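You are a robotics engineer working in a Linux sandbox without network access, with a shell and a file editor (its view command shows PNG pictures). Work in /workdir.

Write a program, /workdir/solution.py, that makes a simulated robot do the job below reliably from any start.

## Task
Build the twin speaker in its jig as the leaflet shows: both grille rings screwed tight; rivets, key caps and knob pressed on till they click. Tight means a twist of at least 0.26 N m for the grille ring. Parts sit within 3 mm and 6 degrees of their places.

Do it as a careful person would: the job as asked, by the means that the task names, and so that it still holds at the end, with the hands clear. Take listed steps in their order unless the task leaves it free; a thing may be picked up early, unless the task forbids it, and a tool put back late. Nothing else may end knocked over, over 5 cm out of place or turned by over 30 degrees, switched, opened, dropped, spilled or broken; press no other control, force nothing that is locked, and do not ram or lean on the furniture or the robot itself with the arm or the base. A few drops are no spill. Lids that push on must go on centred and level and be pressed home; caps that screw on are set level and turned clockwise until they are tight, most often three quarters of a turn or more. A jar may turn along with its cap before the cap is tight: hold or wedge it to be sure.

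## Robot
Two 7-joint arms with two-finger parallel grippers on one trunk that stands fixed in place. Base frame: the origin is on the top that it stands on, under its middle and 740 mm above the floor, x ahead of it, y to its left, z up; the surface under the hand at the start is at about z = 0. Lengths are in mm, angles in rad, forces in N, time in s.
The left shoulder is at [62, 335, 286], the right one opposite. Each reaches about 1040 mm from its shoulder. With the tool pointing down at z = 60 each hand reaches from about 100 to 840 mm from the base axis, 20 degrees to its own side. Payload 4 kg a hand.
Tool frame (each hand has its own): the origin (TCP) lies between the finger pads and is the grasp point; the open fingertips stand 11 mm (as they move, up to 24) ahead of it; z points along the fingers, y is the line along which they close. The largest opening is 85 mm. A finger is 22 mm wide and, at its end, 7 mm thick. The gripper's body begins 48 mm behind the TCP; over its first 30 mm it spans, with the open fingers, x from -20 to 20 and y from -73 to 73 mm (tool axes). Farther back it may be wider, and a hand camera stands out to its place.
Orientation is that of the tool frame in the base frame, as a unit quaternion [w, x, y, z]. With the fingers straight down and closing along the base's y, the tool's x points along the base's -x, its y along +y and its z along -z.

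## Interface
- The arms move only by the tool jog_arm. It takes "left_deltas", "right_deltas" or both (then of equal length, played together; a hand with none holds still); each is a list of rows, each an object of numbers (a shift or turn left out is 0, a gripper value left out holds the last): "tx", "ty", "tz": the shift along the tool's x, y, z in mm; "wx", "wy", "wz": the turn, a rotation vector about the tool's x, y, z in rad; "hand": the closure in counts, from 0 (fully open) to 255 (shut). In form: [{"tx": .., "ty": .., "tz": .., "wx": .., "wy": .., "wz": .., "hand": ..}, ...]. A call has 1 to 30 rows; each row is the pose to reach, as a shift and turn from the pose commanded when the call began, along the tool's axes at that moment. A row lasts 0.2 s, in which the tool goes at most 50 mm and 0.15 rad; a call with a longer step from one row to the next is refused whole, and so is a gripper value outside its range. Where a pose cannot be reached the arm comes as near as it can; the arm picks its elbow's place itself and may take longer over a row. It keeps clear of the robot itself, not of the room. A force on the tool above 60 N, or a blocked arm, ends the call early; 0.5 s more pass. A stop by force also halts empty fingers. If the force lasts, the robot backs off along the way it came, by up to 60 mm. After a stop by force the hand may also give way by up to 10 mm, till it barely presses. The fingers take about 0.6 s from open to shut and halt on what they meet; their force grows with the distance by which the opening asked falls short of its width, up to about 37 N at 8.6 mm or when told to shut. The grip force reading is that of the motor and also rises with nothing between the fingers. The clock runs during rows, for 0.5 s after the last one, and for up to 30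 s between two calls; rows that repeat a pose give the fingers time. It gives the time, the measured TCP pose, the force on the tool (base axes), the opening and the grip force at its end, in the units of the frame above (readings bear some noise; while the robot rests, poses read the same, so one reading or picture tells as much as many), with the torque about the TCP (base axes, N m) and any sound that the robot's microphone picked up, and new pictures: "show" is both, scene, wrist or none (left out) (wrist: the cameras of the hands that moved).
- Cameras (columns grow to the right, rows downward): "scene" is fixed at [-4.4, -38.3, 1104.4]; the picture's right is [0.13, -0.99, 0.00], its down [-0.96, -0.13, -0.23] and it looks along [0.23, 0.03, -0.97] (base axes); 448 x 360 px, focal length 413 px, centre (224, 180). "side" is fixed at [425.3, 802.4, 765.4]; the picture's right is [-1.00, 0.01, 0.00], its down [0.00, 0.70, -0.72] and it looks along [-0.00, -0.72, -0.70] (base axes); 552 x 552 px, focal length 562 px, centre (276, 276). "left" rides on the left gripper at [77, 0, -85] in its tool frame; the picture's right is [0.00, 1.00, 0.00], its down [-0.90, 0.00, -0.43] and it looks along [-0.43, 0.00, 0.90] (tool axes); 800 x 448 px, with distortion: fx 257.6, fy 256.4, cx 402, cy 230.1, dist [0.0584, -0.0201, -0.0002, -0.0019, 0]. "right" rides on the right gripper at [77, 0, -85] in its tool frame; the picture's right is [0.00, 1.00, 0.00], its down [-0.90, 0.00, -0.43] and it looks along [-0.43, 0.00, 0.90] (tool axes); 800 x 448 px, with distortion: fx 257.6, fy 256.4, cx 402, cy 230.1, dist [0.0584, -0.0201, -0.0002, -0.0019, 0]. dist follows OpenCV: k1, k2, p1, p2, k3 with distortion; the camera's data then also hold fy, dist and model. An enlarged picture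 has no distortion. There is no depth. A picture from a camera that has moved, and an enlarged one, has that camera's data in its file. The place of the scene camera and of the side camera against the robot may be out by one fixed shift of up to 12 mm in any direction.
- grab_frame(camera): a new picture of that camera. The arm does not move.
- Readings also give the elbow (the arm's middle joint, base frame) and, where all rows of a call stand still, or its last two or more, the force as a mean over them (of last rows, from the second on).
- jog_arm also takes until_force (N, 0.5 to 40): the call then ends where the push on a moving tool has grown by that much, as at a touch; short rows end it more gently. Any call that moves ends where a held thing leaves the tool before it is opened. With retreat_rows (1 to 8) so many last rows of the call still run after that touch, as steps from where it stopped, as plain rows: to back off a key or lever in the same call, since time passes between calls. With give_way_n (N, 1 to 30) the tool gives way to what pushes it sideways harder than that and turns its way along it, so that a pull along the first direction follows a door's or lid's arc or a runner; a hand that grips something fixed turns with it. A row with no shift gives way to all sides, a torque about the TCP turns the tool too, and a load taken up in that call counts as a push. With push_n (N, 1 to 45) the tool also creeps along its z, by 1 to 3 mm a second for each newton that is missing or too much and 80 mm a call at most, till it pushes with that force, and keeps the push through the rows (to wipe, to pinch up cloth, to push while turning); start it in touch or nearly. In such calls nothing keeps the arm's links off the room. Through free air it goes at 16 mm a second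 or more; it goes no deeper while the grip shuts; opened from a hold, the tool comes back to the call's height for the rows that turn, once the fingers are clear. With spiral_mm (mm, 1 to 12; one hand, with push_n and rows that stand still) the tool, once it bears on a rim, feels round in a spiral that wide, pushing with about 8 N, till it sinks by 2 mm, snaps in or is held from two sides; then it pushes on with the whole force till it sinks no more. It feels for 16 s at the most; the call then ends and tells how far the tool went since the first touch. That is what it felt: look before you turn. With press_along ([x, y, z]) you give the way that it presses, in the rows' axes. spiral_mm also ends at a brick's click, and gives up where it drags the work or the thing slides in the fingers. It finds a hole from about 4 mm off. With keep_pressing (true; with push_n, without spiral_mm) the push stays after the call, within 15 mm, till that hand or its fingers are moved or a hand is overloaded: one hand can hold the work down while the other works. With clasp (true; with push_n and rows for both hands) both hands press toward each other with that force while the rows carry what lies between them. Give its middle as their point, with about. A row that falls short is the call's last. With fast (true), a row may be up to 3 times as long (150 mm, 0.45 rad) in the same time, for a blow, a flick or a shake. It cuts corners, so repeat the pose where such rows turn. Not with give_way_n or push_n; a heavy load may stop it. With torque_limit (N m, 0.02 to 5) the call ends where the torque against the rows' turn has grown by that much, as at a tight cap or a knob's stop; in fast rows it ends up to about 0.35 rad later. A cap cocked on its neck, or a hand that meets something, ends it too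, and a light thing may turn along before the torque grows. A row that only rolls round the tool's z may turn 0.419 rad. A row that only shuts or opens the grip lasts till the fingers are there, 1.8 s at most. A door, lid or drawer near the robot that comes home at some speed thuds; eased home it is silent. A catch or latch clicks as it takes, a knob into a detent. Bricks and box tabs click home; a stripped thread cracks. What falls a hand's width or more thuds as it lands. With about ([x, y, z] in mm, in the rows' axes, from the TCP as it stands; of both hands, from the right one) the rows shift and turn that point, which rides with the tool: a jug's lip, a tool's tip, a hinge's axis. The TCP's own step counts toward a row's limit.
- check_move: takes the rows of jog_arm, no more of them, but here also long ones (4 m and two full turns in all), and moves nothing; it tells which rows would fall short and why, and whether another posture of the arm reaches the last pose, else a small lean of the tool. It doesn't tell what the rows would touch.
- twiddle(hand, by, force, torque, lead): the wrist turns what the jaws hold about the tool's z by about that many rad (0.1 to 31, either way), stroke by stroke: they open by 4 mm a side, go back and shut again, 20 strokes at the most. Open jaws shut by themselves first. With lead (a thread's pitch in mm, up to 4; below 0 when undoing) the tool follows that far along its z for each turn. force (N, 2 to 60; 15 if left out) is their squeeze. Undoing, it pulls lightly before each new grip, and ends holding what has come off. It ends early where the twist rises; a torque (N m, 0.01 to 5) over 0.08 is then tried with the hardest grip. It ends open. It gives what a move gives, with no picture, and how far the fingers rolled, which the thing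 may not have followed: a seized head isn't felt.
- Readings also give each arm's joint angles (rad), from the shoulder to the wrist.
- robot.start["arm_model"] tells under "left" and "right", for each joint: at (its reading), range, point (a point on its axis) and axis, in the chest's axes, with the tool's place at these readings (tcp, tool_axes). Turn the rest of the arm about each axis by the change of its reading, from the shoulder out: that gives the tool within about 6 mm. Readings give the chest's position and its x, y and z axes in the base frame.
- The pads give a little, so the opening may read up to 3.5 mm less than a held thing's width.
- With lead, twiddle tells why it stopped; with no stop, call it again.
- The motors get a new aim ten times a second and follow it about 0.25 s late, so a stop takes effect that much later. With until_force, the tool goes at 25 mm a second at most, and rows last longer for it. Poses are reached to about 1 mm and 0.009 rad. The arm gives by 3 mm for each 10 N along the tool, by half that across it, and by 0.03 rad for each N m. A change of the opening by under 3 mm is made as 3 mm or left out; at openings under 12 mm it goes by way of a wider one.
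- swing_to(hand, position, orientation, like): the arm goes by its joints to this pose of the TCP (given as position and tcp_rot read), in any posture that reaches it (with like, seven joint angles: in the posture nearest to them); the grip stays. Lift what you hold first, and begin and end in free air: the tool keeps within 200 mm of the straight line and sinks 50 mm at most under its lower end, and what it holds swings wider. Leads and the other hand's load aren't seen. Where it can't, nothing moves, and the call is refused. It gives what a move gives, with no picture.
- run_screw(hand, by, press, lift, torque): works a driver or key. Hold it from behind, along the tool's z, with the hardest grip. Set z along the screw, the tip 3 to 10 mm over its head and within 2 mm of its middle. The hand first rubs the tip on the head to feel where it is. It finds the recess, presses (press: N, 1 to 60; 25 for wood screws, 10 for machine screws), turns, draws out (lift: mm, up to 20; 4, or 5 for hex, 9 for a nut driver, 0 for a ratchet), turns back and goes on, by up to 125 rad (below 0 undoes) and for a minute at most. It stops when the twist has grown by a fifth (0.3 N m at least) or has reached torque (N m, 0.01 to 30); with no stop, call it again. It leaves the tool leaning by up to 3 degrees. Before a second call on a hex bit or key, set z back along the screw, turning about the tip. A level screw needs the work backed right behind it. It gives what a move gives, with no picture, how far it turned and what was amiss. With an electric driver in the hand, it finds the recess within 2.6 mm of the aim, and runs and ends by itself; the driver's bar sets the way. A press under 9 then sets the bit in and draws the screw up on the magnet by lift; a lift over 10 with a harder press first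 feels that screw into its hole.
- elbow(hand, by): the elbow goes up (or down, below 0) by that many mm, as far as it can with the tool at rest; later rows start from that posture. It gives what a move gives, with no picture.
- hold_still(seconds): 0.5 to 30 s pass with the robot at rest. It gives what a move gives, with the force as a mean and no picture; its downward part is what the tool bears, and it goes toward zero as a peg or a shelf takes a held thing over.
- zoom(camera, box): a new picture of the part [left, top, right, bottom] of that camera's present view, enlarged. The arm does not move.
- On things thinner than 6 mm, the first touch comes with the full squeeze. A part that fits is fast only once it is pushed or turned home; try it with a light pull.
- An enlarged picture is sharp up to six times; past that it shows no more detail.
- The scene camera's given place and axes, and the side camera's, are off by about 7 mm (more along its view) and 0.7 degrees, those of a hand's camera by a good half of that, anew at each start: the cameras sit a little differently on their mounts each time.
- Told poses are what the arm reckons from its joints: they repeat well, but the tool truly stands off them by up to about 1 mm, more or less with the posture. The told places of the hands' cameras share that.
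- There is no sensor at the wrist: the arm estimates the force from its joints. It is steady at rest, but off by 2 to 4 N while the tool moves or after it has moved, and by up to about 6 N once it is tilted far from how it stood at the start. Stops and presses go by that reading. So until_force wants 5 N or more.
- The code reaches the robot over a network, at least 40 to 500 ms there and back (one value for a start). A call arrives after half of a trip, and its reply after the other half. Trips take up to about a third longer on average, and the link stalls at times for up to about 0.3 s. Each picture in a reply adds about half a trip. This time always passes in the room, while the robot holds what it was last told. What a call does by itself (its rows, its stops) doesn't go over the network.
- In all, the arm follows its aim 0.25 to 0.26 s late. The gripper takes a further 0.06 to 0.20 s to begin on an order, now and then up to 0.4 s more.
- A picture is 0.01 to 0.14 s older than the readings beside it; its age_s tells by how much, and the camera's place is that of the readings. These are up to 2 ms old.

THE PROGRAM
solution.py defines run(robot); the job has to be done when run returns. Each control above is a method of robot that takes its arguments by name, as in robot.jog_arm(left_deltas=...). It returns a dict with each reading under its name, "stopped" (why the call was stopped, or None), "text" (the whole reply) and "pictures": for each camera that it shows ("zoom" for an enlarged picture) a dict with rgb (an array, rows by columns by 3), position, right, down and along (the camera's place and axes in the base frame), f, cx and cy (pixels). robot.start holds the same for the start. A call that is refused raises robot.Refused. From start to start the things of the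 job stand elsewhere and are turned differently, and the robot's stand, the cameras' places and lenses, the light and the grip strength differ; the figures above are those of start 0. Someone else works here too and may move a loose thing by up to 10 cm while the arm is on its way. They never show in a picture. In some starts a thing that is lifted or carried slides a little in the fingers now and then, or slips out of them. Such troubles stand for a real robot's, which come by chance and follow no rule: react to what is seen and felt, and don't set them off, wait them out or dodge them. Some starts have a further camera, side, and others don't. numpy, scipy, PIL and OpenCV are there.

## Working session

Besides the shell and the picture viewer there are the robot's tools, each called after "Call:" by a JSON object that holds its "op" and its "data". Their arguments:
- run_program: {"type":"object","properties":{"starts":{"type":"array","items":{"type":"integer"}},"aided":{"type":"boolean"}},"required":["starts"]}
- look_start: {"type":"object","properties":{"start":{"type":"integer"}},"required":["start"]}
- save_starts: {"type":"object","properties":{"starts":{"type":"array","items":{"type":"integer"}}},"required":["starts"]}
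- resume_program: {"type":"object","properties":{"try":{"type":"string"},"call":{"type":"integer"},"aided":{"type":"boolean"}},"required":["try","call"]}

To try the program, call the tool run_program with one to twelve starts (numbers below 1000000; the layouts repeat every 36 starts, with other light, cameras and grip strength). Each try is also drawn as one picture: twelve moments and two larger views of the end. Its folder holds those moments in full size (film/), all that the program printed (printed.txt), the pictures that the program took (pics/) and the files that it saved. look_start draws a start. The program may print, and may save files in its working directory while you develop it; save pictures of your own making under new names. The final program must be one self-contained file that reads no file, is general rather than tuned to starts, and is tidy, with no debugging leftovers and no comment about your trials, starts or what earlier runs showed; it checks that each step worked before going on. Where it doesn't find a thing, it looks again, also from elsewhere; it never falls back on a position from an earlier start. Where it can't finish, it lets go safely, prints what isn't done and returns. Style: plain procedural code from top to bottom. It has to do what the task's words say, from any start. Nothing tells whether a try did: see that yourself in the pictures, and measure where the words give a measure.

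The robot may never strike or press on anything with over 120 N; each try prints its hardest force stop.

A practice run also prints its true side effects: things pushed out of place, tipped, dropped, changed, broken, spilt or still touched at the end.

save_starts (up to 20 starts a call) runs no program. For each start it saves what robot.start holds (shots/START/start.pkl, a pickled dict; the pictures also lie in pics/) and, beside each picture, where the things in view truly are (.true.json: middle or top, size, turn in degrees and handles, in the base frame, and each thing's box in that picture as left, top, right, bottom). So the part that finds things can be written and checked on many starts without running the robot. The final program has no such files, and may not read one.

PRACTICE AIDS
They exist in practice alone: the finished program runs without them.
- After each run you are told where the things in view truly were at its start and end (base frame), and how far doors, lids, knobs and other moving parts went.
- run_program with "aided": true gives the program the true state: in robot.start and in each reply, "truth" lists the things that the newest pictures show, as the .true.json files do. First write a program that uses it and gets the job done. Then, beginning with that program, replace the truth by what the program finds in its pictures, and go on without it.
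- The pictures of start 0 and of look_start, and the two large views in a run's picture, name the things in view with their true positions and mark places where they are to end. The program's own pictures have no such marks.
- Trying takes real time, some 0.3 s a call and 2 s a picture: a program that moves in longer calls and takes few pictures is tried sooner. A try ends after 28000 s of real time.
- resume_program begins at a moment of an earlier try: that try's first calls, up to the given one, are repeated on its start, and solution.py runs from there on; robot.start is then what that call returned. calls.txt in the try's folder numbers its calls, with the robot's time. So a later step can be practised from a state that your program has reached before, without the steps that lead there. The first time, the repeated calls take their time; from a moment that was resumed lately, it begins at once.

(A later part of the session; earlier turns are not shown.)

```bash
cd /workdir; cat src/e_find.py src/f_plan.py
```

```text
# ---------------------------------------------------------------- finding things

def white_balance(views):
    """Gains that give the blue mat its usual colour."""
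    pixels = np.vstack([cv2.blur(view["rgb"].astype(np.float32), (5, 5))[::4, ::4].reshape(-1, 3) for view in views])
    bluish = np.log((pixels[:, 2] + 4) / (pixels[:, 0] + 4))
    split = (np.percentile(bluish, 10) + 3 * np.percentile(bluish, 88)) / 4
    return np.float32([70, 90, 115]) / np.median(pixels[bluish > split], 0)


def colour_mask(view, colour):
    if "colours" not in view["memo"]:
        levels = np.log(cv2.GaussianBlur(view["rgb"].astype(np.float32), (0, 0), 1.0) * cell["gain"][view["hand"]] + 4)
        red, blue, light = levels[..., 0] - levels[..., 1], levels[..., 2] - levels[..., 1], np.exp(levels.mean(2))
        view["memo"]["colours"] = {
            "teal": (red < -0.38) & (blue > 0.03) & (blue < 0.33), "green": (red < -0.2) & (blue < 0.0), "blue": blue > 0.4,
            "orange": (red > 0.3) & (blue < -0.25), "red": (red > 0.35) & (blue > -0.2), "yellow": (blue < -0.45) & (red < 0.3),
            "light": (light > 128) & (np.abs(red + 0.03) < 0.11) & (np.abs(blue - 0.03) < 0.12),
            "grey": (light > 100) & (np.abs(red + 0.06) < 0.1) & (np.abs(blue - 0.07) < 0.11),
            "dark": (light < 40) | (light < 64) & (red > -0.18) & (blue > -0.02) & (blue < 0.2)}
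    return view["memo"]["colours"][colour]


def silhouette(view, pieces, margin=0):
    """The pixels that these (shape, pose) pairs fill, widened by a margin in pixels."""
    mask = np.zeros(view["rgb"].shape[:2], np.uint8)
    for shape, pose in pieces:
        points = apply(pose, shape["points"])
        pixels, ahead = project(view, points), apply(inverse(view["pose"]), points)[:, 2] > 15
        for index, _ in shape["bodies"]:
            if ahead[index].sum() > 2:
                cv2.fillConvexPoly(mask, cv2.convexHull(np.rint(pixels[index][ahead[index]]).astype(np.int32)), 1)
    return cv2.dilate(mask, np.ones((2 * margin + 1, 2 * margin + 1), np.uint8)) > 0


def patches(view, kind, known):
    """Places (x, y, yaw) where a patch of this kind's colour and size shows, apart from the known pieces."""
    colour, half_x, half_y, height, _ = LOOKS[kind]
    step = np.clip(min(half_x, half_y) / 6, 1.25, 4)
    mask = (colour_mask(view, colour) & ~silhouette(view, known + view["covers"], 2)).astype(np.uint8)
    (x0, y0), (x1, y1) = cell["table"]
    eye = view["pose"][:3, 3]
    low, high = np.maximum([x0, y0], eye[:2] - 1.3 * eye[2]), np.minimum([x1, y1], eye[:2] + 1.3 * eye[2])
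    if np.any(high - low < 10 * step):
        return []
    grid = np.stack(np.meshgrid(np.arange(low[0], high[0], step), np.arange(low[1], high[1], step), [height]), -1)[:, :, 0]
    pixels = project(view, grid)
    plan = (sample(mask * 255, pixels) > 127) & in_picture(view, pixels, 0)
    outlines = cv2.findContours(plan.astype(np.uint8), cv2.RETR_EXTERNAL, cv2.CHAIN_APPROX_SIMPLE)[0]
    if colour in ("teal", "green", "orange"):
        outlines = [cv2.convexHull(outline) for outline in outlines]
    filled = cv2.drawContours(np.zeros(plan.shape, np.uint8), outlines, -1, 1, -1)
    depth = cv2.distanceTransform(filled, cv2.DIST_L2, 5) * step
    least = min(half_x, half_y)
    count, labels = cv2.connectedComponents((depth > 0.6 * least).astype(np.uint8))
    places = []
    for label in range(1, count):
        core = labels == label
        if depth[core].max() < 1.45 * least + 2:
            (x, y), (along, across), angle = cv2.minAreaRect(grid[core][:, :2].astype(np.float32))
            if abs(max(along, across) - min(along, across) - 2 * abs(half_x - half_y)) < 0.7 * max(half_x, half_y) + 12:
                places.append((x, y, np.radians(angle) + np.pi / 2 * ((along > across) != (half_x > half_y))))
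    return places


def resting_poses(kind, x, y, yaw):
    """The ways that a part may rest round a patch."""
    if LOOKS[kind][4]:
        quarters = {"amplifier board": 4, "felt pad": 2}.get(kind, 1)
        return [flat_pose(x, y, 0, yaw + k * np.pi / 2 + by) for k in range(quarters) for by in np.array([-4, 0, 4]) / LOOKS[kind][2]]
    if kind != "push rivet":
        return [shift(x, y, 0)]
    return [shift(x, y, 0)] + [flat_pose(x, y, height, yaw) @ turn(Y * tilt) @ shift(0, 0, -7)
                               for yaw in np.arange(12) * np.pi / 6 for tilt, height in ((np.pi / 2, 7), (1.27, 8.7))]


def freedom_of(kind, pose, lift=0.0):
    """How far a resting part may be off along and about its axes."""
    if pose[2, 2] < 0.9:
        return [1.5, 3, 3, 0.2, 0.15, 0]
    return [3, 3, lift, 0, 0, 0.1 * bool(LOOKS[kind][4])]


def likeness(kind, pose, view, known):
    """From 0 to 1, how well the colours in and round a part's outline agree with it."""
    shape, free = SHAPES[kind], ~silhouette(view, known + view["covers"], 1)
    inside = silhouette(view, [(shape, pose)])
    band = silhouette(view, [(shape, pose)], 2 + int(0.12 * np.sqrt(inside.sum()))) & ~silhouette(view, [(shape, pose)], 1)
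    mask = colour_mask(view, LOOKS[kind][0])
    if (inside & free).sum() < 25 or not (band & free).any():
        return 0.0
    expected = {"amplifier board": 0.2, "grille ring": 0.25, "front panel": 0.6, "knob": 0.45, "white key cap": 0.55, "felt pad": 0.7}.get(kind, 0.8)
    return min(mask[inside & free].mean() / expected, 1) * (1 - mask[band & free].mean())


def fit_part(kind, starts, views, known, span):
    """The best fit of a part near any of the starting poses, and its score from 0 to 1."""
    shape = SHAPES[kind]
    views = [dict(view, covers=view["covers"] + known) for view in views]
    first = views[0]
    step = max(np.linalg.norm(starts[0][:3, 3] - first["pose"][:3, 3]) / first["f"] * 1.5, span / 14)
    best = (0.0, starts[0])
    for _, pose in ranked(shape, starts, first, span, step)[:4]:
        pose, found = refine(shape, pose, views, freedom_of(kind, pose), (4, 3, 2, 2), 300)
        score = found * np.mean([likeness(kind, pose, view, known) for view in views]) * (1 if pose[2, 2] > 0.9 else 0.92)
        if score > best[0]:
            best = (score, pose)
    return best


def near_pieces(pieces, point, reach):
    return [(shape, pose) for shape, pose in pieces
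            if np.linalg.norm(apply(pose, shape["points"])[:, :2] - point[:2], axis=1).min() < reach]


def find_kind(kind, views, known):
    """All that looks like this kind in the pictures, the likeliest first."""
    size = max(LOOKS[kind][1:3])
    sightings = [(np.array(place), view) for view in views for place in patches(view, kind, known)]
    sightings.sort(key=lambda s: np.linalg.norm(s[0][:2] - s[1]["pose"][:2, 3])
                   + 600 * np.mean(~uncovered(s[1], circle(1.3 * size, 0, *s[0][:2]), s[1]["covers"])) ** 0.25)
    things, tried = [], []
    for place, view in sightings:
        if sum(np.linalg.norm(place[:2] - spot) < size for spot in tried) > 1 or any(
                np.linalg.norm(place[:2] - t["pose"][:2, 3]) < size + 4 and t["score"] > 0.6 for t in things):
            continue
        tried.append(place[:2])
        seeing = [view] + [v for p, v in sightings if v is not view and np.linalg.norm(p[:2] - place[:2]) < size + 4][:1]
        score, pose = fit_part(kind, resting_poses(kind, *place), seeing, near_pieces(known, place, size + 120), 5 + size / 6)
        things.append({"kind": kind, "pose": pose, "score": score})
    things.sort(key=lambda t: -t["score"])
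    return [t for k, t in enumerate(things)
            if all(np.linalg.norm(middle_of(t) - middle_of(u)) > 1.6 * min(LOOKS[kind][1:3]) for u in things[:k])]


def middle_of(thing):
    points = SHAPES[thing["kind"]]["points"]
    return apply(thing["pose"], (points.min(0) + points.max(0)) / 2)


def find_leaflet(views, housing):
    """The leaflet leans somewhere behind the housing: find where its white margin stands out best."""
    up, across = np.array([0.49, 0, 0.87]), np.linspace(-200, 200, 15)[:, None] * Y
    sides = np.vstack([side * Y + np.linspace(15, 150, 8)[:, None] * up / 211 for side in (1, -1)])
    inside = np.vstack([across + 6 * up, sides * [211, 206, 211]])
    outside = np.vstack([across - 7 * X, sides * [211, 220, 211]])
    places = np.stack(np.meshgrid(np.arange(140, 340, 4), np.arange(-120, 121, 6), [0]), -1).reshape(-1, 1, 3) + housing[:3, 3]
    best = (-np.inf, None)
    for yaw in np.arange(-0.21, 0.22, 0.03):
        scores = 0
        for view in views:
            pixels = [project(view, places + apply(turn(Z * yaw), points)) for points in (inside, outside)]
            white = cv2.GaussianBlur(colour_mask(view, "light").astype(np.float32), (0, 0), 2)
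            seen = in_picture(view, pixels[0]) & in_picture(view, pixels[1])
            scores = scores + ((sample(white, pixels[0]) - sample(white, pixels[1])) * seen).sum(1)
        if scores.max() > best[0]:
            best = (scores.max(), flat_pose(*places[scores.argmax(), 0], yaw))
    return {"kind": "leaflet", "pose": best[1], "score": best[0] / len(inside)}


def survey_views(hand, places, height):
    views = []
    for x, y in places:
        if travel(hand, looking_at((x, y * SIDE[hand], 0), height, np.pi)):
            views.append(enlarge(hand, (400, 140), 1.6))
    return views


def wanted(kind):
    return sum(step[0] == kind for step in STEPS) - sum(thing["kind"] == kind for thing in cell["built"])


def sort_out(views):
    """Find the loose parts in the pictures, the large ones first. Tells whether all were there."""
    known = cell["room"] + pieces_of(cell["fixed"] + cell["built"])
    cell["loose"] = []
    for kind in LOOKS:
        count = wanted(kind) if kind != "rack" else 1
        if kind != "housing" and count:
            things = [thing for thing in find_kind(kind, views, known)[:count] if thing["score"] > 0.45]
            cell["loose"] += things
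            known = known + pieces_of(things)
    log('survey', [(t['kind'], middle_of(t).round().tolist(), round(float(t['score']), 2)) for t in cell['loose']])  #DBG
    return all(sum(thing["kind"] == kind for thing in cell["loose"]) == wanted(kind) for kind in GRIPS)


# ---------------------------------------------------------------- choosing grips

def symmetries(kind):
    period = LOOKS[kind][4] or np.pi / 12
    return [turn(Z * angle) for angle in np.arange(round(2 * np.pi / period)) * period]


def upright(thing):
    return thing["pose"][2, 2] > 0.9


def grips_on(kind, lean=0.0, building=True):
    """(tool pose in the part's frame, width) pairs. A leaning finger takes the part with its lower corner."""
    grips = []
    for (x, y), yaws, width, *tips in GRIPS[kind]:
        pivot = shift(-4 * np.sign(lean), 0, 5 - tip_of(width))
        for yaw in yaws:
            pose = pointing_down((x, y, 0), yaw, lean) @ pivot
            lowest = apply(pose, finger_shape(width)["points"])[:, 2].min()
            grips.append((raised(pose, tips[not building] - lowest), width))
    return grips


def opening_for(width):
    return min(width + 12, 85)


def pose_cost(hand, pose, points, solids):
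    """How awkward a tool pose is for the arm and for lack of room; infinite where it won't do."""
    joints = joints_for(hand, pose)
    if joints is None or joints_for(hand, raised(pose, 80)) is None or pose[1, 3] * SIDE[hand] < -290:
        return np.inf
    room = clearance(apply(raised(pose, 3), points), solids, 14)
    if room < 1.5 or clearance(apply(raised(pose, 60), points[::2]), solids, 8) < 8:
        return np.inf
    return 40 / room + 0.3 * joints[6] ** 2 + 2 * (joints[3] - 1.7) ** 2


def best_pose(hand, poses, opening, solids, extra=lambda pose: 0.0):
    points = gripper_points(opening)
    costs = [pose_cost(hand, pose, points, solids) + extra(pose) for pose in poses]
    return min(costs), poses[int(np.argmin(costs))]


def placing_pose(hand, kind, place, grip, width):
    """The best tool pose for building a part in, with the camera over the housing if it can be."""
    middle = cell["housing"]["pose"][:2, 3]
    return best_pose(hand, [place @ twin @ grip for twin in symmetries(kind)], width + 5, obstacles(hand),
                     lambda pose: np.linalg.norm(apply(pose, 77 * X)[:2] - middle) / 30)


def picking_plans(thing, grips, extra=0.0):
    """Ways for either hand to take a part with one of these grips, the best first."""
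    twins = symmetries(thing["kind"]) if upright(thing) else [np.eye(4)]
    plans = []
    for hand in HANDS:
        solids = obstacles(hand, thing)
        for grip, width in grips:
            cost, pose = best_pose(hand, [thing["pose"] @ twin @ grip for twin in twins], opening_for(width), solids)
            plans.append({"cost": cost + extra, "hand": hand, "thing": thing, "grip": inverse(thing["pose"]) @ pose, "width": width})
    return best_first(plans)


def best_first(plans):
    return sorted((plan for plan in plans if plan["cost"] < np.inf), key=lambda plan: plan["cost"])


def rivet_plans(thing):
    """Ways to take a rivet by its pin, so that the other hand can take its head."""
    if not upright(thing):
        return picking_plans(thing, [(pose_of(np.column_stack([Z, -Y, X]), (5 - tip_of(6), 0, 24.5)), 6)], 8)
    return best_first(plan for lean in (0, 0.3, -0.3, 0.5, -0.5)
                      for plan in picking_plans(thing, grips_on("push rivet", lean), 20 * abs(lean)))


def direct_plans(thing, place):
    """Ways to take a part that also suit its place, the best first."""
    if thing["kind"] == "push rivet":
        return rivet_plans(thing)
    plans = picking_plans(thing, grips_on(thing["kind"])) if upright(thing) else []
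    for plan in plans:
        plan["cost"] += placing_pose(plan["hand"], thing["kind"], place, plan["grip"], plan["width"])[0]
    return best_first(plans)


def free_places(kind, solids):
    """Poses on the table for a part, the roomiest and nearest to the housing first."""
    size, middle = np.hypot(*LOOKS[kind][1:3]), cell["housing"]["pose"][:3, 3]
    spots = [(x, y) for x in range(200, 640, 25) for y in middle[1] + np.arange(-450, 451, 25)]
    costs = [np.hypot(x - 400, y - middle[1]) / 12 - clearance(np.array([[x, y, 5.0]]), solids, size + 55) for x, y in spots]
    return [flat_pose(*spots[k], 0, yaw) for k in np.argsort(costs)[:40] for yaw in np.arange(8) * np.pi / 4]


def places_for(hand, kind, grip, width):
    """The free places where this hand can set a part down with this grip."""
    solids, points = obstacles(hand), gripper_points(opening_for(width))
    return (place for place in free_places(kind, solids) if pose_cost(hand, place @ grip, points, solids) < 9)


def moving_plan(thing, place):
    """A way to take a part, leaning if need be, to a free spot from where it can be built in. None where there is none."""
    for lean in (0, 0.3, 0.45, 0.62) if upright(thing) else ():
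        grips = [grip for by in {lean, -lean} for grip in grips_on(thing["kind"], by, False)]
        for plan in picking_plans(thing, grips)[:2]:
            for spot in places_for(plan["hand"], thing["kind"], plan["grip"], plan["width"]):
                if direct_plans(dict(thing, pose=spot), place):
                    return dict(plan, spot=spot)
    return None


def plan_for(kind, place):
    """The best way to get a part of this kind nearer to its place. None where there is none."""
    things = [thing for thing in cell["loose"] if thing["kind"] == kind]
    plans = best_first(plan for thing in things for plan in direct_plans(thing, place))
    return plans[0] if plans else next(filter(None, (moving_plan(thing, place) for thing in things)), None)
```

```bash
cd /workdir; cat src/g_hand.py src/h_build.py src/i_job.py
```

```text
# ---------------------------------------------------------------- taking and carrying

def pieces_round(thing, reach):
    others = [t for t in cell["fixed"] + cell["built"] + cell["loose"] if t is not thing]
    return near_pieces(cell["room"] + pieces_of(others), middle_of(thing), reach)


def holding(hand):
    """Whether the fingers still have their part. One that has slipped out is struck off."""
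    held = cell["held"][hand]
    if held and (read(hand, "width") < held["read"] / 2 or read(hand, "finger_force") < 8):
        log('LOST', held['kind']); brief(hand)  #DBG
        cell["held"][hand] = None
    return cell["held"][hand] is not None


def grasp(hand, kind, pose, width):
    """Shut the fingers on a part that stands at this pose. Tells whether they met its width."""
    opening = set_fingers(hand, 0)
    brief(hand)  #DBG
    if not (width / 3 if kind == "felt pad" else width - 4) < opening < width + 2.5:
        set_fingers(hand, opening_for(width))
        return False
    cell["held"][hand] = {"kind": kind, "grip": inverse(tool(hand)) @ pose, "width": width, "read": opening}
    return True


def take(plan):
    """Look at a part from two places, close the fingers on it and lift it. Tells whether they hold it."""
    hand, thing, width = plan["hand"], plan["thing"], plan["width"]
    kind, shape, level = thing["kind"], SHAPES[thing["kind"]], thing["pose"][2, 3]
    points, solids = gripper_points(opening_for(width)), obstacles(hand)
    vantages = [raised(thing["pose"] @ plan["grip"], 70 + LOOKS[kind][2] / 2) @ shift(-back, 0, 0) for back in (65, 35, 0)]
    vantage = next((v for v in vantages if joints_for(hand, v) is not None and clearance(apply(v, points), solids, 15) >= 15), vantages[-1])
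    set_fingers(hand, opening_for(width))
    if not travel(hand, vantage):
        log('no way to vantage')  #DBG
        return False
    known = pieces_round(thing, LOOKS[kind][2] + 80)
    views = [look(hand, points_of(thing), 14, known)]
    pose = search(shape, [thing["pose"] @ turn(Z * by) for by in (0, -0.04, 0.04)[:1 + 2 * bool(LOOKS[kind][4])]], views[0], 8, 0.6)
    pose, found = refine(shape, pose, views, freedom_of(kind, pose))
    keep(f'take{len(cell["built"])}a', views[0]); log('look1', kind, round(found, 2), pose[:3, 3] - thing['pose'][:3, 3])  #DBG
    if found < 0.5:
        return False
    thing["pose"] = pose
    move(hand, raised(pose @ plan["grip"], 35))
    views.append(look(hand, points_of(thing), 6, known))
    pose = refine(shape, pose, views, freedom_of(kind, pose, 1.0), (8, 6, 4, 3, 2, 2))[0]
    found = refine(shape, pose, views[1:], [0.1] * 3 + [0] * 3, (2,))[1]
    keep(f'take{len(cell["built"])}b', views[1]); log('look2', kind, round(found, 2), pose[:3, 3] - thing['pose'][:3, 3], pose[:3, 3])  #DBG
    if found < 0.45:
        return False
    thing["pose"] = raised(pose, 0.4 * (level - pose[2, 3]))
    goal = thing["pose"] @ plan["grip"]
    reached = not move(hand, goal, pace=4, until_force=9)["stopped"]
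    off = (inverse(tool(hand)) @ goal)[1, 3]
    if reached and grasp(hand, kind, goal @ shift(0, -off, 0) @ inverse(plan["grip"]), width):
        cell["loose"] = [t for t in cell["loose"] if t is not thing]
    move(hand, raised(goal, 35), pace=10)
    return holding(hand)


def fit_held(hand):
    """See how the part sits in the fingers, where it may have slid or turned. Tells whether it is still held."""
    if not holding(hand):
        return False
    held = cell["held"][hand]
    tip = shift(0, 0, tip_of(held["width"]) - 4)
    shape = joined([(SHAPES[held["kind"]], inverse(tip) @ held["grip"])])
    if held["kind"] == "felt pad":
        shape = shape_of([shape["points"] * [1, read(hand, "width") / held["width"], 1]])
    frame = tool(hand) @ tip
    view = look(hand, apply(frame, shape["points"]), 8)
    keep(f'held{len(cell["built"])}', view)  #DBG
    yaws = (-0.04, 0, 0.04) if held["kind"] == "front panel" else (0,)
    stubby = held["kind"] in (*STEMS, "knob")
    freedom = [0.3, 0.5, 3, 0, 0, 0] if stubby else [3, 1, 3, 0.03, 0.1, 0.05]
    starts = [nudged(frame, [*(-slide * frame[2, :3]), 0, nod, yaw]) for slide in (0, 2.5, 5)
              for nod in np.arange(-3, 4) * 0.06 if nod == 0 or not stubby for yaw in yaws]
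    starts = [frame] + [pose for _, pose in ranked(shape, starts, view, 3, 0.75, (frame[:3, 0], frame[:3, 1]))[:4]]
    pose, found = max((refine(shape, start, [view], freedom, (9, 6, 4, 3, 2, 2)) for start in starts), key=lambda fit: fit[1])
    log('held', round(found, 2), (inverse(frame) @ pose)[:3, 3], 1e3 * rotvec(inverse(frame) @ pose))  #DBG
    if found > 0.55:
        held["grip"] = inverse(tool(hand)) @ pose @ inverse(tip) @ held["grip"]
    return holding(hand)


def let_go(hand, room):
    """Open the fingers by so much and lift them clear."""
    set_fingers(hand, min(cell["held"][hand]["width"] + room, 85))
    cell["held"][hand] = None
    move(hand, raised(tool(hand), 40), pace=10)


def set_down(hand, spot):
    """Stand the held part on the table. Tells whether it got there."""
    held = cell["held"][hand]
    if not (travel(hand, raised(spot @ inverse(held["grip"]), 25)) and fit_held(hand)):
        return False
    goal = spot @ inverse(held["grip"])
    move(hand, raised(goal, 6), pace=5, until_force=8)
    move(hand, raised(goal, -4), pace=1, until_force=6)
    log('set down', spot[:3, 3], (inverse(goal) @ tool(hand))[:3, 3])  #DBG
    let_go(hand, 12)
    cell["loose"].append({"kind": held["kind"], "pose": spot})
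    return True


def hand_over(giver):
    """Turn a rivet over: the other hand takes it by its head. Tells whether that hand has it."""
    taker, held, twins = other(giver), cell["held"][giver], symmetries("push rivet")
    meet = shift(*cell["housing"]["pose"][:2, 3], 0) @ shift(140, 0, 125) @ turn(X * -SIDE[giver] * np.pi / 2)
    cost, pose = best_pose(giver, [meet @ twin @ inverse(held["grip"]) for twin in twins], held["width"], obstacles(giver),
                           lambda pose: 20 * (pose[2, 2] - pose[2, 0]))
    if not (cost < np.inf and travel(giver, pose) and fit_held(giver)):
        return False
    rivet = tool(giver) @ held["grip"]
    goal = max((rivet @ twin @ shift(0, 0, 8 - tip_of(14)) for twin in twins), key=lambda pose: pose[2, 0])
    set_fingers(taker, 26)
    if not (travel(taker, goal @ shift(0, 0, -50)) and holding(giver)):
        return False
    if not move(taker, goal, pace=3, until_force=8)["stopped"] and grasp(taker, "push rivet", rivet, 14):
        set_fingers(giver, 24)
        cell["held"][giver] = None
    move(taker, goal @ shift(0, 0, -50), pace=10)
    return holding(taker) and park(giver)


# ---------------------------------------------------------------- building in

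# Where to aim, along the tool's x and y, in one try after another.
AIMS = [(0, 0), (0, 0), (1.1, 0), (-1.1, 0), (0, 1.1), (0, -1.1), (2.2, 0), (-2.2, 0)]


def built(kind, near):
    return min((thing for thing in [cell["housing"]] + cell["built"] if thing["kind"] == kind),
               key=lambda thing: np.linalg.norm(thing["pose"][:3, 3] - near[:3, 3]))


def place_of(step):
    return built(step[1], cell["housing"]["pose"])["pose"] @ step[2]


def covering(hand, thing):
    """What may hide a thing that is built in."""
    held = cell["held"][hand]
    carried = [(SHAPES[held["kind"]], tool(hand) @ held["grip"])] if held else []
    return carried + pieces_of(t for t in [cell["housing"]] + cell["built"] if t is not thing)


def locate(hand, things, near):
    """See afresh where things that are built in stand, from the hand's present place."""
    view = look(hand, [near, apply(tool(hand), [60, 0, 40])], 45)
    keep(f'base{len(cell["built"])}', view)  #DBG
    for thing in things:
        pose, found = refine(SHAPES[thing["kind"]], thing["pose"], [dict(view, covers=view["covers"] + covering(hand, thing))],
                             [1, 1, 0.7, 0, 0, 0.006 * bool(LOOKS[thing["kind"]][4])], (7, 5, 4, 3, 2, 2), 1200)
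        log('locate', thing['kind'], round(found, 2), (inverse(thing['pose']) @ pose)[:3, 3], round(1e3 * rotvec(inverse(thing['pose']) @ pose)[2], 1), pose[:3, 3])  #DBG
        if found > 0.55:
            thing["pose"] = pose


def lower(hand, step, twin, height):
    """Bring the part down on its place. While it lands too high, lift it, look again and try beside that.
    A ring has to pass over its driver, which may sit off the middle of the collar."""
    kind = step[0]
    things = [built(name, place_of(step)) for name in [step[1]] + ["speaker driver"] * (kind == "grille ring")]
    for aim in AIMS:
        if not fit_held(hand):
            return False
        locate(hand, things, place_of(step)[:3, 3])
        goal = place_of(step) @ twin @ inverse(cell["held"][hand]["grip"]) @ shift(*aim, 0)
        aside = (things[-1]["pose"] - place_of(step))[:2, 3] * (kind == "grille ring")
        way = [shift(*aside, 5) @ goal, raised(goal, 5)] * (kind == "grille ring") + [raised(goal, -4)]
        move(hand, shift(*aside, height - 9) @ goal, pace=10)
        touched = any(move(hand, pose, pace=1.2, until_force=6)["stopped"] for pose in way)
        log('touch', kind, aim, aside, (inverse(goal) @ tool(hand))[:3, 3], 1e3 * rotvec(inverse(goal) @ tool(hand))); brief(hand)  #DBG
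        if not holding(hand):
            return False
        if touched and tool(hand)[2, 3] - goal[2, 3] < 4 and (kind not in PUSH_FITS or press_home(hand)):
            return True
        move(hand, raised(tool(hand), goal[2, 3] + height - tool(hand)[2, 3]), pace=5)
    return False


def press_home(hand):
    """Push harder and harder till the part clicks."""
    for force in (12, 18, 24, 30):
        if cell["reading"].get("heard") == "snap":
            break
        move(hand, cell["aim"][hand], rests=7, push_n=force)
        log('push', force); brief(hand)  #DBG
    return cell["reading"].get("heard") == "snap"


def seated(hand, thing):
    """Whether a part that has been let go shows in its place."""
    shape = SHAPES[thing["kind"]]
    view = look(hand, points_of(thing), 12, covering(hand, thing))
    keep(f'seat{len(cell["built"])}', view)  #DBG
    pose, found = refine(shape, thing["pose"], [view], [1.5, 1.5, 1.2, 0.015, 0.015, 0.02 * bool(LOOKS[thing["kind"]][4])], (12, 9, 6, 4, 3, 2, 2))
    off = np.linalg.norm(apply(pose, shape["points"]) - points_of(thing), axis=1).max()
    log('SEAT', thing['kind'], round(found, 2), round(off, 2), (inverse(thing['pose']) @ pose)[:3, 3], 1e3 * rotvec(inverse(thing['pose']) @ pose))  #DBG
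    return found > 0.55 and off < 3.5


def tighten(hand, ring):
    """Turn a ring that lies on its collar till the twist has risen. Tells whether it did."""
    over = tool(hand)
    grip = grips_on("grille ring")[0][0]
    move(hand, flat_pose(*ring["pose"][:3, 3], yaw_of(over @ inverse(grip))) @ grip, 70, pace=4, until_force=9)
    tight = False
    for _ in range(3):
        reading = note(hand, cell["robot"].twiddle(hand=hand, by=12.0, force=40, torque=TIGHTENING_TORQUE, lead=THREAD_PITCH))
        brief(hand)  #DBG
        tight = "rose to the torque" in reading["text"]
        if tight:
            break
    move(hand, raised(tool(hand), 40), pace=10)
    ring["pose"] = raised(ring["pose"], -THREAD_DEPTH)
    return tight and seated(hand, ring)


def build_in(hand, step):
    """Put the held part in its place and make it fast. Tells whether it is."""
    kind, held = step[0], cell["held"][hand]
    cost, pose = placing_pose(hand, kind, place_of(step), inverse(held["grip"]), held["width"])
    twin = inverse(place_of(step)) @ pose @ held["grip"]
    height = {"speaker driver": 35, "grille ring": 28}.get(kind, 25)
    log('place', kind, hand, round(cost, 1))  #DBG
    if not (cost < np.inf and travel(hand, raised(pose, height)) and lower(hand, step, twin, height)):
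        return False
    let_go(hand, 6)
    thing = {"kind": kind, "pose": place_of(step)}
    if not (seated(hand, thing) or kind in PUSH_FITS) or kind == "grille ring" and not tighten(hand, thing):
        return False
    cell["built"].append(thing)
    return True


# ---------------------------------------------------------------- the job

# Points under each hand's camera (x, y on its own side) and the camera's height, for a first and a second look round.
ROUNDS = [([(330, 330), (600, 330), (560, 60), (330, 60)], 430),
          ([(260, 200), (400, 450), (560, 450), (520, 200), (450, -20), (280, 20)], 380)]


def make_room():
    """The robot's own parts, and the walls along the far and the right edge of the table."""
    if "housing" not in cell:
        return robot_pieces()
    walls = shape_of([block(50, 900, 0, 900, 540, 0), block(900, 50, 0, 900, 0, -800)])
    return robot_pieces() + [(walls, shift(*cell["housing"]["pose"][:2, 3], 0))]


def begin(robot):
    start = robot.start
    cell.clear()
    cell.update(robot=robot, reading=start, mount=dict.fromkeys(HANDS, MOUNT), samples=dict.fromkeys(HANDS, 1),
                held=dict.fromkeys(HANDS), fixed=[], built=[], loose=[], gain={}, table=[(0, -700), (760, 700)])
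    cell["shoulder"] = {hand: np.array(start["arm_model"][hand]["point"][0]) * [1, 1, 0] + start["chest position"] for hand in HANDS}
    cell["lens"] = {hand: dict(start["pictures"][hand], rgb=None) for hand in HANDS}
    cell["aim"] = {hand: tool(hand) for hand in HANDS}
    cell["room"] = make_room()
    for hand in HANDS:
        move(hand, raised(tool(hand), max(345 - tool(hand)[2, 3], 0)))
        swing(hand, rest_pose(hand))


def get_bearings():
    """Find the housing, learn the cameras' places from it, and find all else. Tells whether the housing was found."""
    views = []
    for hand in HANDS:
        for places, height in ROUNDS:
            views += survey_views(hand, places, height)
            cell["gain"][hand] = white_balance([view for view in views if view["hand"] == hand])
            cell["fixed"] = cell["fixed"] or [thing for thing in find_kind("housing", views, cell["room"])[:1] if thing["score"] > 0.3]
            if cell["fixed"]:
                break
        else:
            return False
        housing = cell["housing"] = cell["fixed"][0]
        housing["pose"] = flat_pose(*housing["pose"][:3, 3], wrap(yaw_of(housing["pose"]), np.pi))
        if not calibrate(hand):
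            return False
        park(hand)
    for view in views:
        view["pose"] = view["tool"] @ cell["mount"][view["hand"]]
    [keep(f's{k}', v) for k, v in enumerate(views)]  #DBG
    x, y = housing["pose"][:2, 3]
    cell["table"], cell["room"] = [(0, y - 660), (x + 460, y + 660)], make_room()
    cell["fixed"] += [{"kind": "jig", "pose": housing["pose"]},
                      find_leaflet([view for view in views if view["pose"][0, 3] > 500], housing["pose"])]
    if not sort_out(views):
        survey()
    return True


def survey():
    """Look the whole table over again, and from other places too while a part is missing."""
    views = []
    for places, height in ROUNDS:
        for hand in HANDS:
            park(other(hand))
            views += survey_views(hand, places, height)
        [keep(f'r{len(cell["built"])}_{k}', v) for k, v in enumerate(views)]  #DBG
        if sort_out(views):
            return


def put_away(hand):
    """Stand what the hand still holds on a free spot of the table."""
    if holding(hand):
        held = cell["held"][hand]
        spot = next(places_for(hand, held["kind"], inverse(held["grip"]), held["width"]), None)
        if spot is not None:
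            set_down(hand, spot)


def fetch(step):
    """Get a part for this step into a hand, held as it is to be built in. Gives that hand, or None."""
    for _ in range(3):
        plan = plan_for(step[0], place_of(step))
        log('PLAN', step[0], plan and (plan['hand'], round(plan['cost'], 1), plan['grip'][:3, 2].round(2), 'spot' in plan))  #DBG
        if not (plan and park(other(plan["hand"])) and take(plan)):
            return None
        hand = plan["hand"]
        if "spot" not in plan:
            return hand if step[0] != "push rivet" else other(hand) if hand_over(hand) else None
        if not set_down(hand, plan["spot"]):
            return None
    return None


def do_step(step):
    """Build one part in. After a mishap, look where everything is now and begin the step again."""
    for _ in range(4):
        hand = fetch(step)
        if hand and build_in(hand, step):
            checkpoint(len(cell['built']))  #DBG
            return True
        log('MISHAP', step[0])  #DBG
        for hand in HANDS:
            put_away(hand)
        survey()
    return False


def work_through():
    for step in STEPS[len(cell["built"]):]:
        if not do_step(step):
            return


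def run(robot):
    robot = Counted(robot)  #DBG
    begin(robot)
    if get_bearings():
        checkpoint(0)  #DBG
        work_through()
    for hand in HANDS:
        park(hand)
    left = [step[0] for step in STEPS[len(cell["built"]):]]
    print("Not built in: " + ", ".join(left) if left else "The speaker is built.")
    log('END', left)  #DBG
```

```bash
cd /workdir; cat lg.py sh.py dev2.py pfit.py; cat t10.py
```

```text
import sys,glob,re
run,pat=sys.argv[1],(sys.argv[2] if len(sys.argv)>2 else '.')
lo,hi=(int(sys.argv[3]),int(sys.argv[4])) if len(sys.argv)>4 else (0,99999)
for d in sorted(glob.glob(f'runs/{run}*')):
    print('==',d)
    for l in open(d+'/log.txt'):
        m=re.match(r'\[\d+ #(\d+)\] *',l)
        if not m: print(l.rstrip()[:200]); continue
        if lo<=int(m[1])<=hi and re.search(pat,l):
            l=m[1]+' '+l[m.end():].rstrip()
            l=re.sub(r' +',' ',l).replace('[ ','[').replace(' ]',']').replace('the commanded pose is now the measured one','')
            if 'UNTIL' in l and 'heard' not in l: continue
            print(l[:int(sys.argv[5]) if len(sys.argv)>5 else 210])
import sys
from dev2 import *
def setup(v):
    cell.clear(); cell.update(v['state']); cell['reading']=v['reading']; cell['room']=make_room()
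def show(run,names,cols=2,scale=1,over=True,gain=1.0):
    ims=[]
    for n in names:
        v=load(f'runs/{run}/{n}.pkl'); setup(v)
        items=[]
        if over:
            for h in HANDS:
                if cell['held'][h]: items.append((SHAPES[cell['held'][h]['kind']],tool(h)@cell['held'][h]['grip']))
            if over==2: items+=pieces_of([cell['housing']]+cell['built']+[t for t in cell['loose'] if in_picture(v,project(v,middle_of(t)))])
        im=draw(v,items,gain); cv2.putText(im,n,(5,20),0,0.7,(255,255,0),2); ims.append(im)
    montage(ims,cols,scale=scale)
if __name__=='__main__':
    import glob,os
    run=os.path.basename(glob.glob(f'runs/{sys.argv[1]}*')[0])
    show(run,sys.argv[5:],int(sys.argv[2]),1 if int(sys.argv[2])<3 else 0.66,int(sys.argv[3]),float(sys.argv[4]))
import pickle,glob,sys,time,json
for f in sorted(glob.glob('src/*.py')): exec(compile(open(f).read(),f,'exec'))
np.set_printoptions(precision=2,suppress=True,linewidth=170)
def load(f):
    v=pickle.load(open(f,'rb'))
    v['memo']={}
    if 'rgb' not in v: v['rgb']=cv2.imread(f[:-3]+'png')[...,::-1].copy()
    w=v['reading'][v['hand']+'_width']
    v['covers']=[(shape_of(gripper_solids(w)[-6:]+[block(20,30,-78,-48)]),v['tool'])]
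    return v
def draw(view,items,gain=1.0):
    im=np.clip(view['rgb']*float(gain),0,255).astype(np.uint8).copy()
    for shape,pose in items:
        P,N,_=edge_points(shape,pose,view,900)
        if len(P)==0: continue
        uv=project(view,apply(pose,P)); gap,cl=nearest_edges(view,uv,N,2)
        for (u,v),g,c in zip(uv,gap,cl):
            im[int(round(v)),int(round(u))]=(0,255,0) if abs(g)<2 and c>.15 else (255,0,0)
    return im
def montage(ims,cols=2,out='v/a.png',scale=1):
    h=max(i.shape[0] for i in ims); w=max(i.shape[1] for i in ims)
    M=np.zeros((h*((len(ims)+cols-1)//cols),w*cols,3),np.uint8)
    for k,i in enumerate(ims): M[(k//cols)*h:(k//cols)*h+i.shape[0],(k%cols)*w:(k%cols)*w+i.shape[1]]=i
    if scale!=1: M=cv2.resize(M,None,fx=scale,fy=scale,interpolation=cv2.INTER_AREA)
    cv2.imwrite(out,M[...,::-1])
def truth(s):
    seen={}
    for f in glob.glob(f'shots/{s%36}/pics/*.true.json'):
        for t in json.load(open(f))['things']: seen[(t['name'],tuple(t['centre']))]=t
    return list(seen.values())
def log(*a): print(*a)
def survey_views(s,run='012'):
    m,H=pickle.load(open(f'cal{s}.pkl','rb'))
    vs=[load(f) for f in sorted(glob.glob(f'runs/{run}_start{s}/s_*.pkl'))]
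    for v in vs: v['pose']=v['tool']@m[v['hand']]
    return vs,H
YAWFIX={'battery pack':90,'felt pad':90,'amplifier board':90,'front panel':-90}
def truepose(t): return flat_pose(t['centre'][0],t['centre'][1],0,np.radians(t['yaw']+YAWFIX.get(t['name'],0)))
class FakeRobot: pass
def offline(s):
    r=FakeRobot(); r.start=pickle.load(open(f'shots/{s%36}/start.pkl','rb'))
    cell.clear()
    cell.update(robot=r, reading=r.start, mount=dict.fromkeys(HANDS, MOUNT), samples=dict.fromkeys(HANDS, 1), held=dict.fromkeys(HANDS), fixed=[], built=[], loose=[])
    cell['shoulder']={h:np.array([60,330*SIDE[h],286.]) for h in HANDS}; cell['room']=robot_pieces()
COUNT={'felt pad':2,'grille ring':2,'speaker driver':2,'push rivet':4}
from sh import *
def pfit(fn,p0,groups,free=None,reaches=(8,6,5,4,3,3,2,2,2),prior=3.0):
    """groups: list of (pose, freedom, views). Fit params + poses"""
    names=list(p0); x=np.array([p0[k] for k in names],float); x0=x.copy(); poses=[g[0] for g in groups]
    for reach in reaches:
        shape=fn(**dict(zip(names,x))); alts=[fn(**dict(zip(names,x+1e-3*np.eye(len(x))[k])))['points'] for k in range(len(x))]
        R=[];G=[];W=[]
        for gi,(g,pose) in enumerate(zip(groups,poses)):
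            for v in g[2]:
                P,N,(E,S)=edge_points(shape,pose,v,2500); uv=project(v,apply(pose,P)); gap,cl=nearest_edges(v,uv,N,reach)
                J=np.zeros((len(P),len(x)+6*len(groups)))
                for k,A in enumerate(alts): J[:,k]=((project(v,apply(pose,A[E[:,0]]*(1-S)+A[E[:,1]]*S))-uv)*N).sum(1)*1e3*prior
                for k in range(6): J[:,len(x)+6*gi+k]=((project(v,apply(nudged(pose,1e-3*np.eye(6)[k]),P))-uv)*N).sum(1)*1e3*g[1][k]
                R.append(J);G.append(gap);W.append(cl)
        R=np.vstack(R);G=np.concatenate(G);C=np.concatenate(W); st=np.zeros(R.shape[1])
        for _ in range(4):
            w=0.1*C/(1+((G-R@st)/(0.4*reach))**2)**2
            b=R.T@(G*w); b[:len(x)]-=(x-x0)/prior
            st=np.linalg.solve(R.T@(R*w[:,None])+np.eye(len(st)),b)
        x+=st[:len(x)]*prior
        poses=[nudged(p,st[len(x)+6*i:len(x)+6*i+6]*np.array(groups[i][1])) for i,p in enumerate(poses)]
    print('found',np.mean((np.abs(G-R@st)<2)&(C>.15)),{k:round(v,2) for k,v in zip(names,x.tolist())})
    for g,p in zip(groups,poses): print('  ',p[:3,3],(inverse(g[0])@p)[:3,3],1e3*rotvec(inverse(g[0])@p))
    return fn(**dict(zip(names,x))),poses
def view(run,n):
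    v=load(glob.glob(f'runs/{run}*/{n}.pkl')[0]); setup(v); h=v['hand']
    v['covers']=[(shape_of(gripper_solids(read(h,'width'))[6:]), tool(h))]
    return v
from dev2 import *
ims=[]
for s in map(int,sys.argv[1:]):
    offline(s); vs,H=survey_views(s)
    cell['gain']={h:white_balance([v for v in vs if v['hand']==h]) for h in HANDS}
    cell['table']=np.array([[0,H[1,3]-660],[H[0,3]+460,H[1,3]+660]])
    known=list(cell['room']); t0=time.time(); T=truth(s); found=[]
    print('start',s,[np.float32([70,90,115])/g for g in cell['gain'].values()])
    for kind in LOOKS:
        t=time.time(); res=find_kind(kind,vs,known); n=COUNT.get(kind,1); txt=''
        for k,r in enumerate(res[:n+2]):
            e=min([np.linalg.norm(middle_of(r)[:2]-u['centre'][:2]) for u in T if u['name'].endswith(kind)]+[99])
            txt+=f" {'|' if k==n else ''}{r['score']:.2f}({e:.0f}{'L' if r['pose'][2,2]<.9 else ''})"
        print(f'  {kind.split()[0]+kind[-3:]}{txt}',end='')
        known+=pieces_of(res[:n]); found+=res[:n]
        if kind=='housing':
            L=find_leaflet([v for v in vs if v['pose'][0,3]>500],H); print(' leaflet',L['pose'][:2,3]-H[:2,3],round(yaw_of(L['pose']),2),round(L['score'],2),round(time.time()-t,1),end='')
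            known+=[(SHAPES['jig'],H),(shape_of([block(46,111,12,50)]),H)]+pieces_of([L]); found.append(L)
    print('\n  time',round(time.time()-t0,1))
    ims+=[draw(vs[k],pieces_of(found)+cell['room']+[(SHAPES['jig'],H)],1.3)[::-1,::-1] for k in (3,4,6)]
montage(ims[:9],3,scale=.8)
```

View /workdir/start0/pics/000_scene.png

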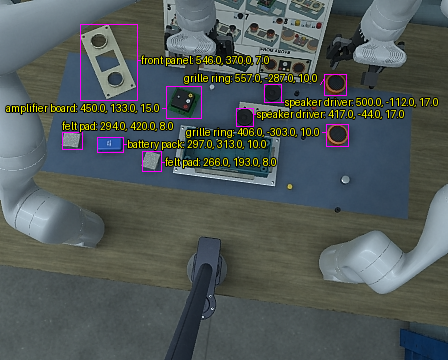

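```bash
cd /workdir; ls v pics runs | head -100; ls runs/001*/ runs/001*/pics | head -50
```

```text
pics:

runs:
003_start5
004_start0
005_start0
006_start0
007_start0
008_start0
009_start1
010_start0
010_start1
010_start2
010_start3
010_start4
010_start5
011_start0
011_start4
012_start0
012_start17
012_start18
012_start22
012_start31
012_start34
012_start4
012_start6
013_start0
014_start0
015_start0
016_start0
017_start0
018_start0
019_start0
020_start36
020_start37
020_start38
020_start40
020_start41
020_start42

v:
a.png
b.png
c.png
d.png
m0.png
m1.png
m2.pngls: cannot access 'runs/001*/': No such file or directory
ls: cannot access 'runs/001*/pics': No such file or directory
```

```bash
cd /workdir; ls runs/003_start5 runs/003_start5/pics runs/004_start0 runs/004_start0/pics | head -80; du -sh runs; df -h . | tail -1
```

```text
runs/003_start5:
pics

runs/003_start5/pics:
000_left.json
000_left.png
000_right.json
000_right.png
000_scene.json
000_scene.png
000_side.json
000_side.png

runs/004_start0:
calls.txt
film
film.png
leaf.pkl
leaf.png
leafz.pkl
leafz.png
leafz2.pkl
leafz2.png
pics
printed.txt
scenez.pkl
scenez.png
solution.py

runs/004_start0/pics:
000_left.json
000_left.png
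000_right.json
000_right.png
000_scene.json
000_scene.png
000_side.json
000_side.png
003_left.json
003_left.png
004_zoom.json
004_zoom.png
005_zoom.json
005_zoom.png
006_zoom.json
006_zoom.png
1.6G	runs
/dev/vda        252G  3.2G   78G   4% /
```

```bash
cd /workdir; python3 -c "
import cv2,numpy as np
a=[cv2.imread(f'runs/004_start0/{n}.png') for n in ('leafz','leafz2')]
print([x.shape for x in a])
m=np.vstack(a); m=cv2.resize(m,None,fx=1.5,fy=1.5,interpolation=cv2.INTER_CUBIC); cv2.imwrite('v/a.png',m)"
```

```text
[(448, 800, 3), (448, 800, 3)]
```

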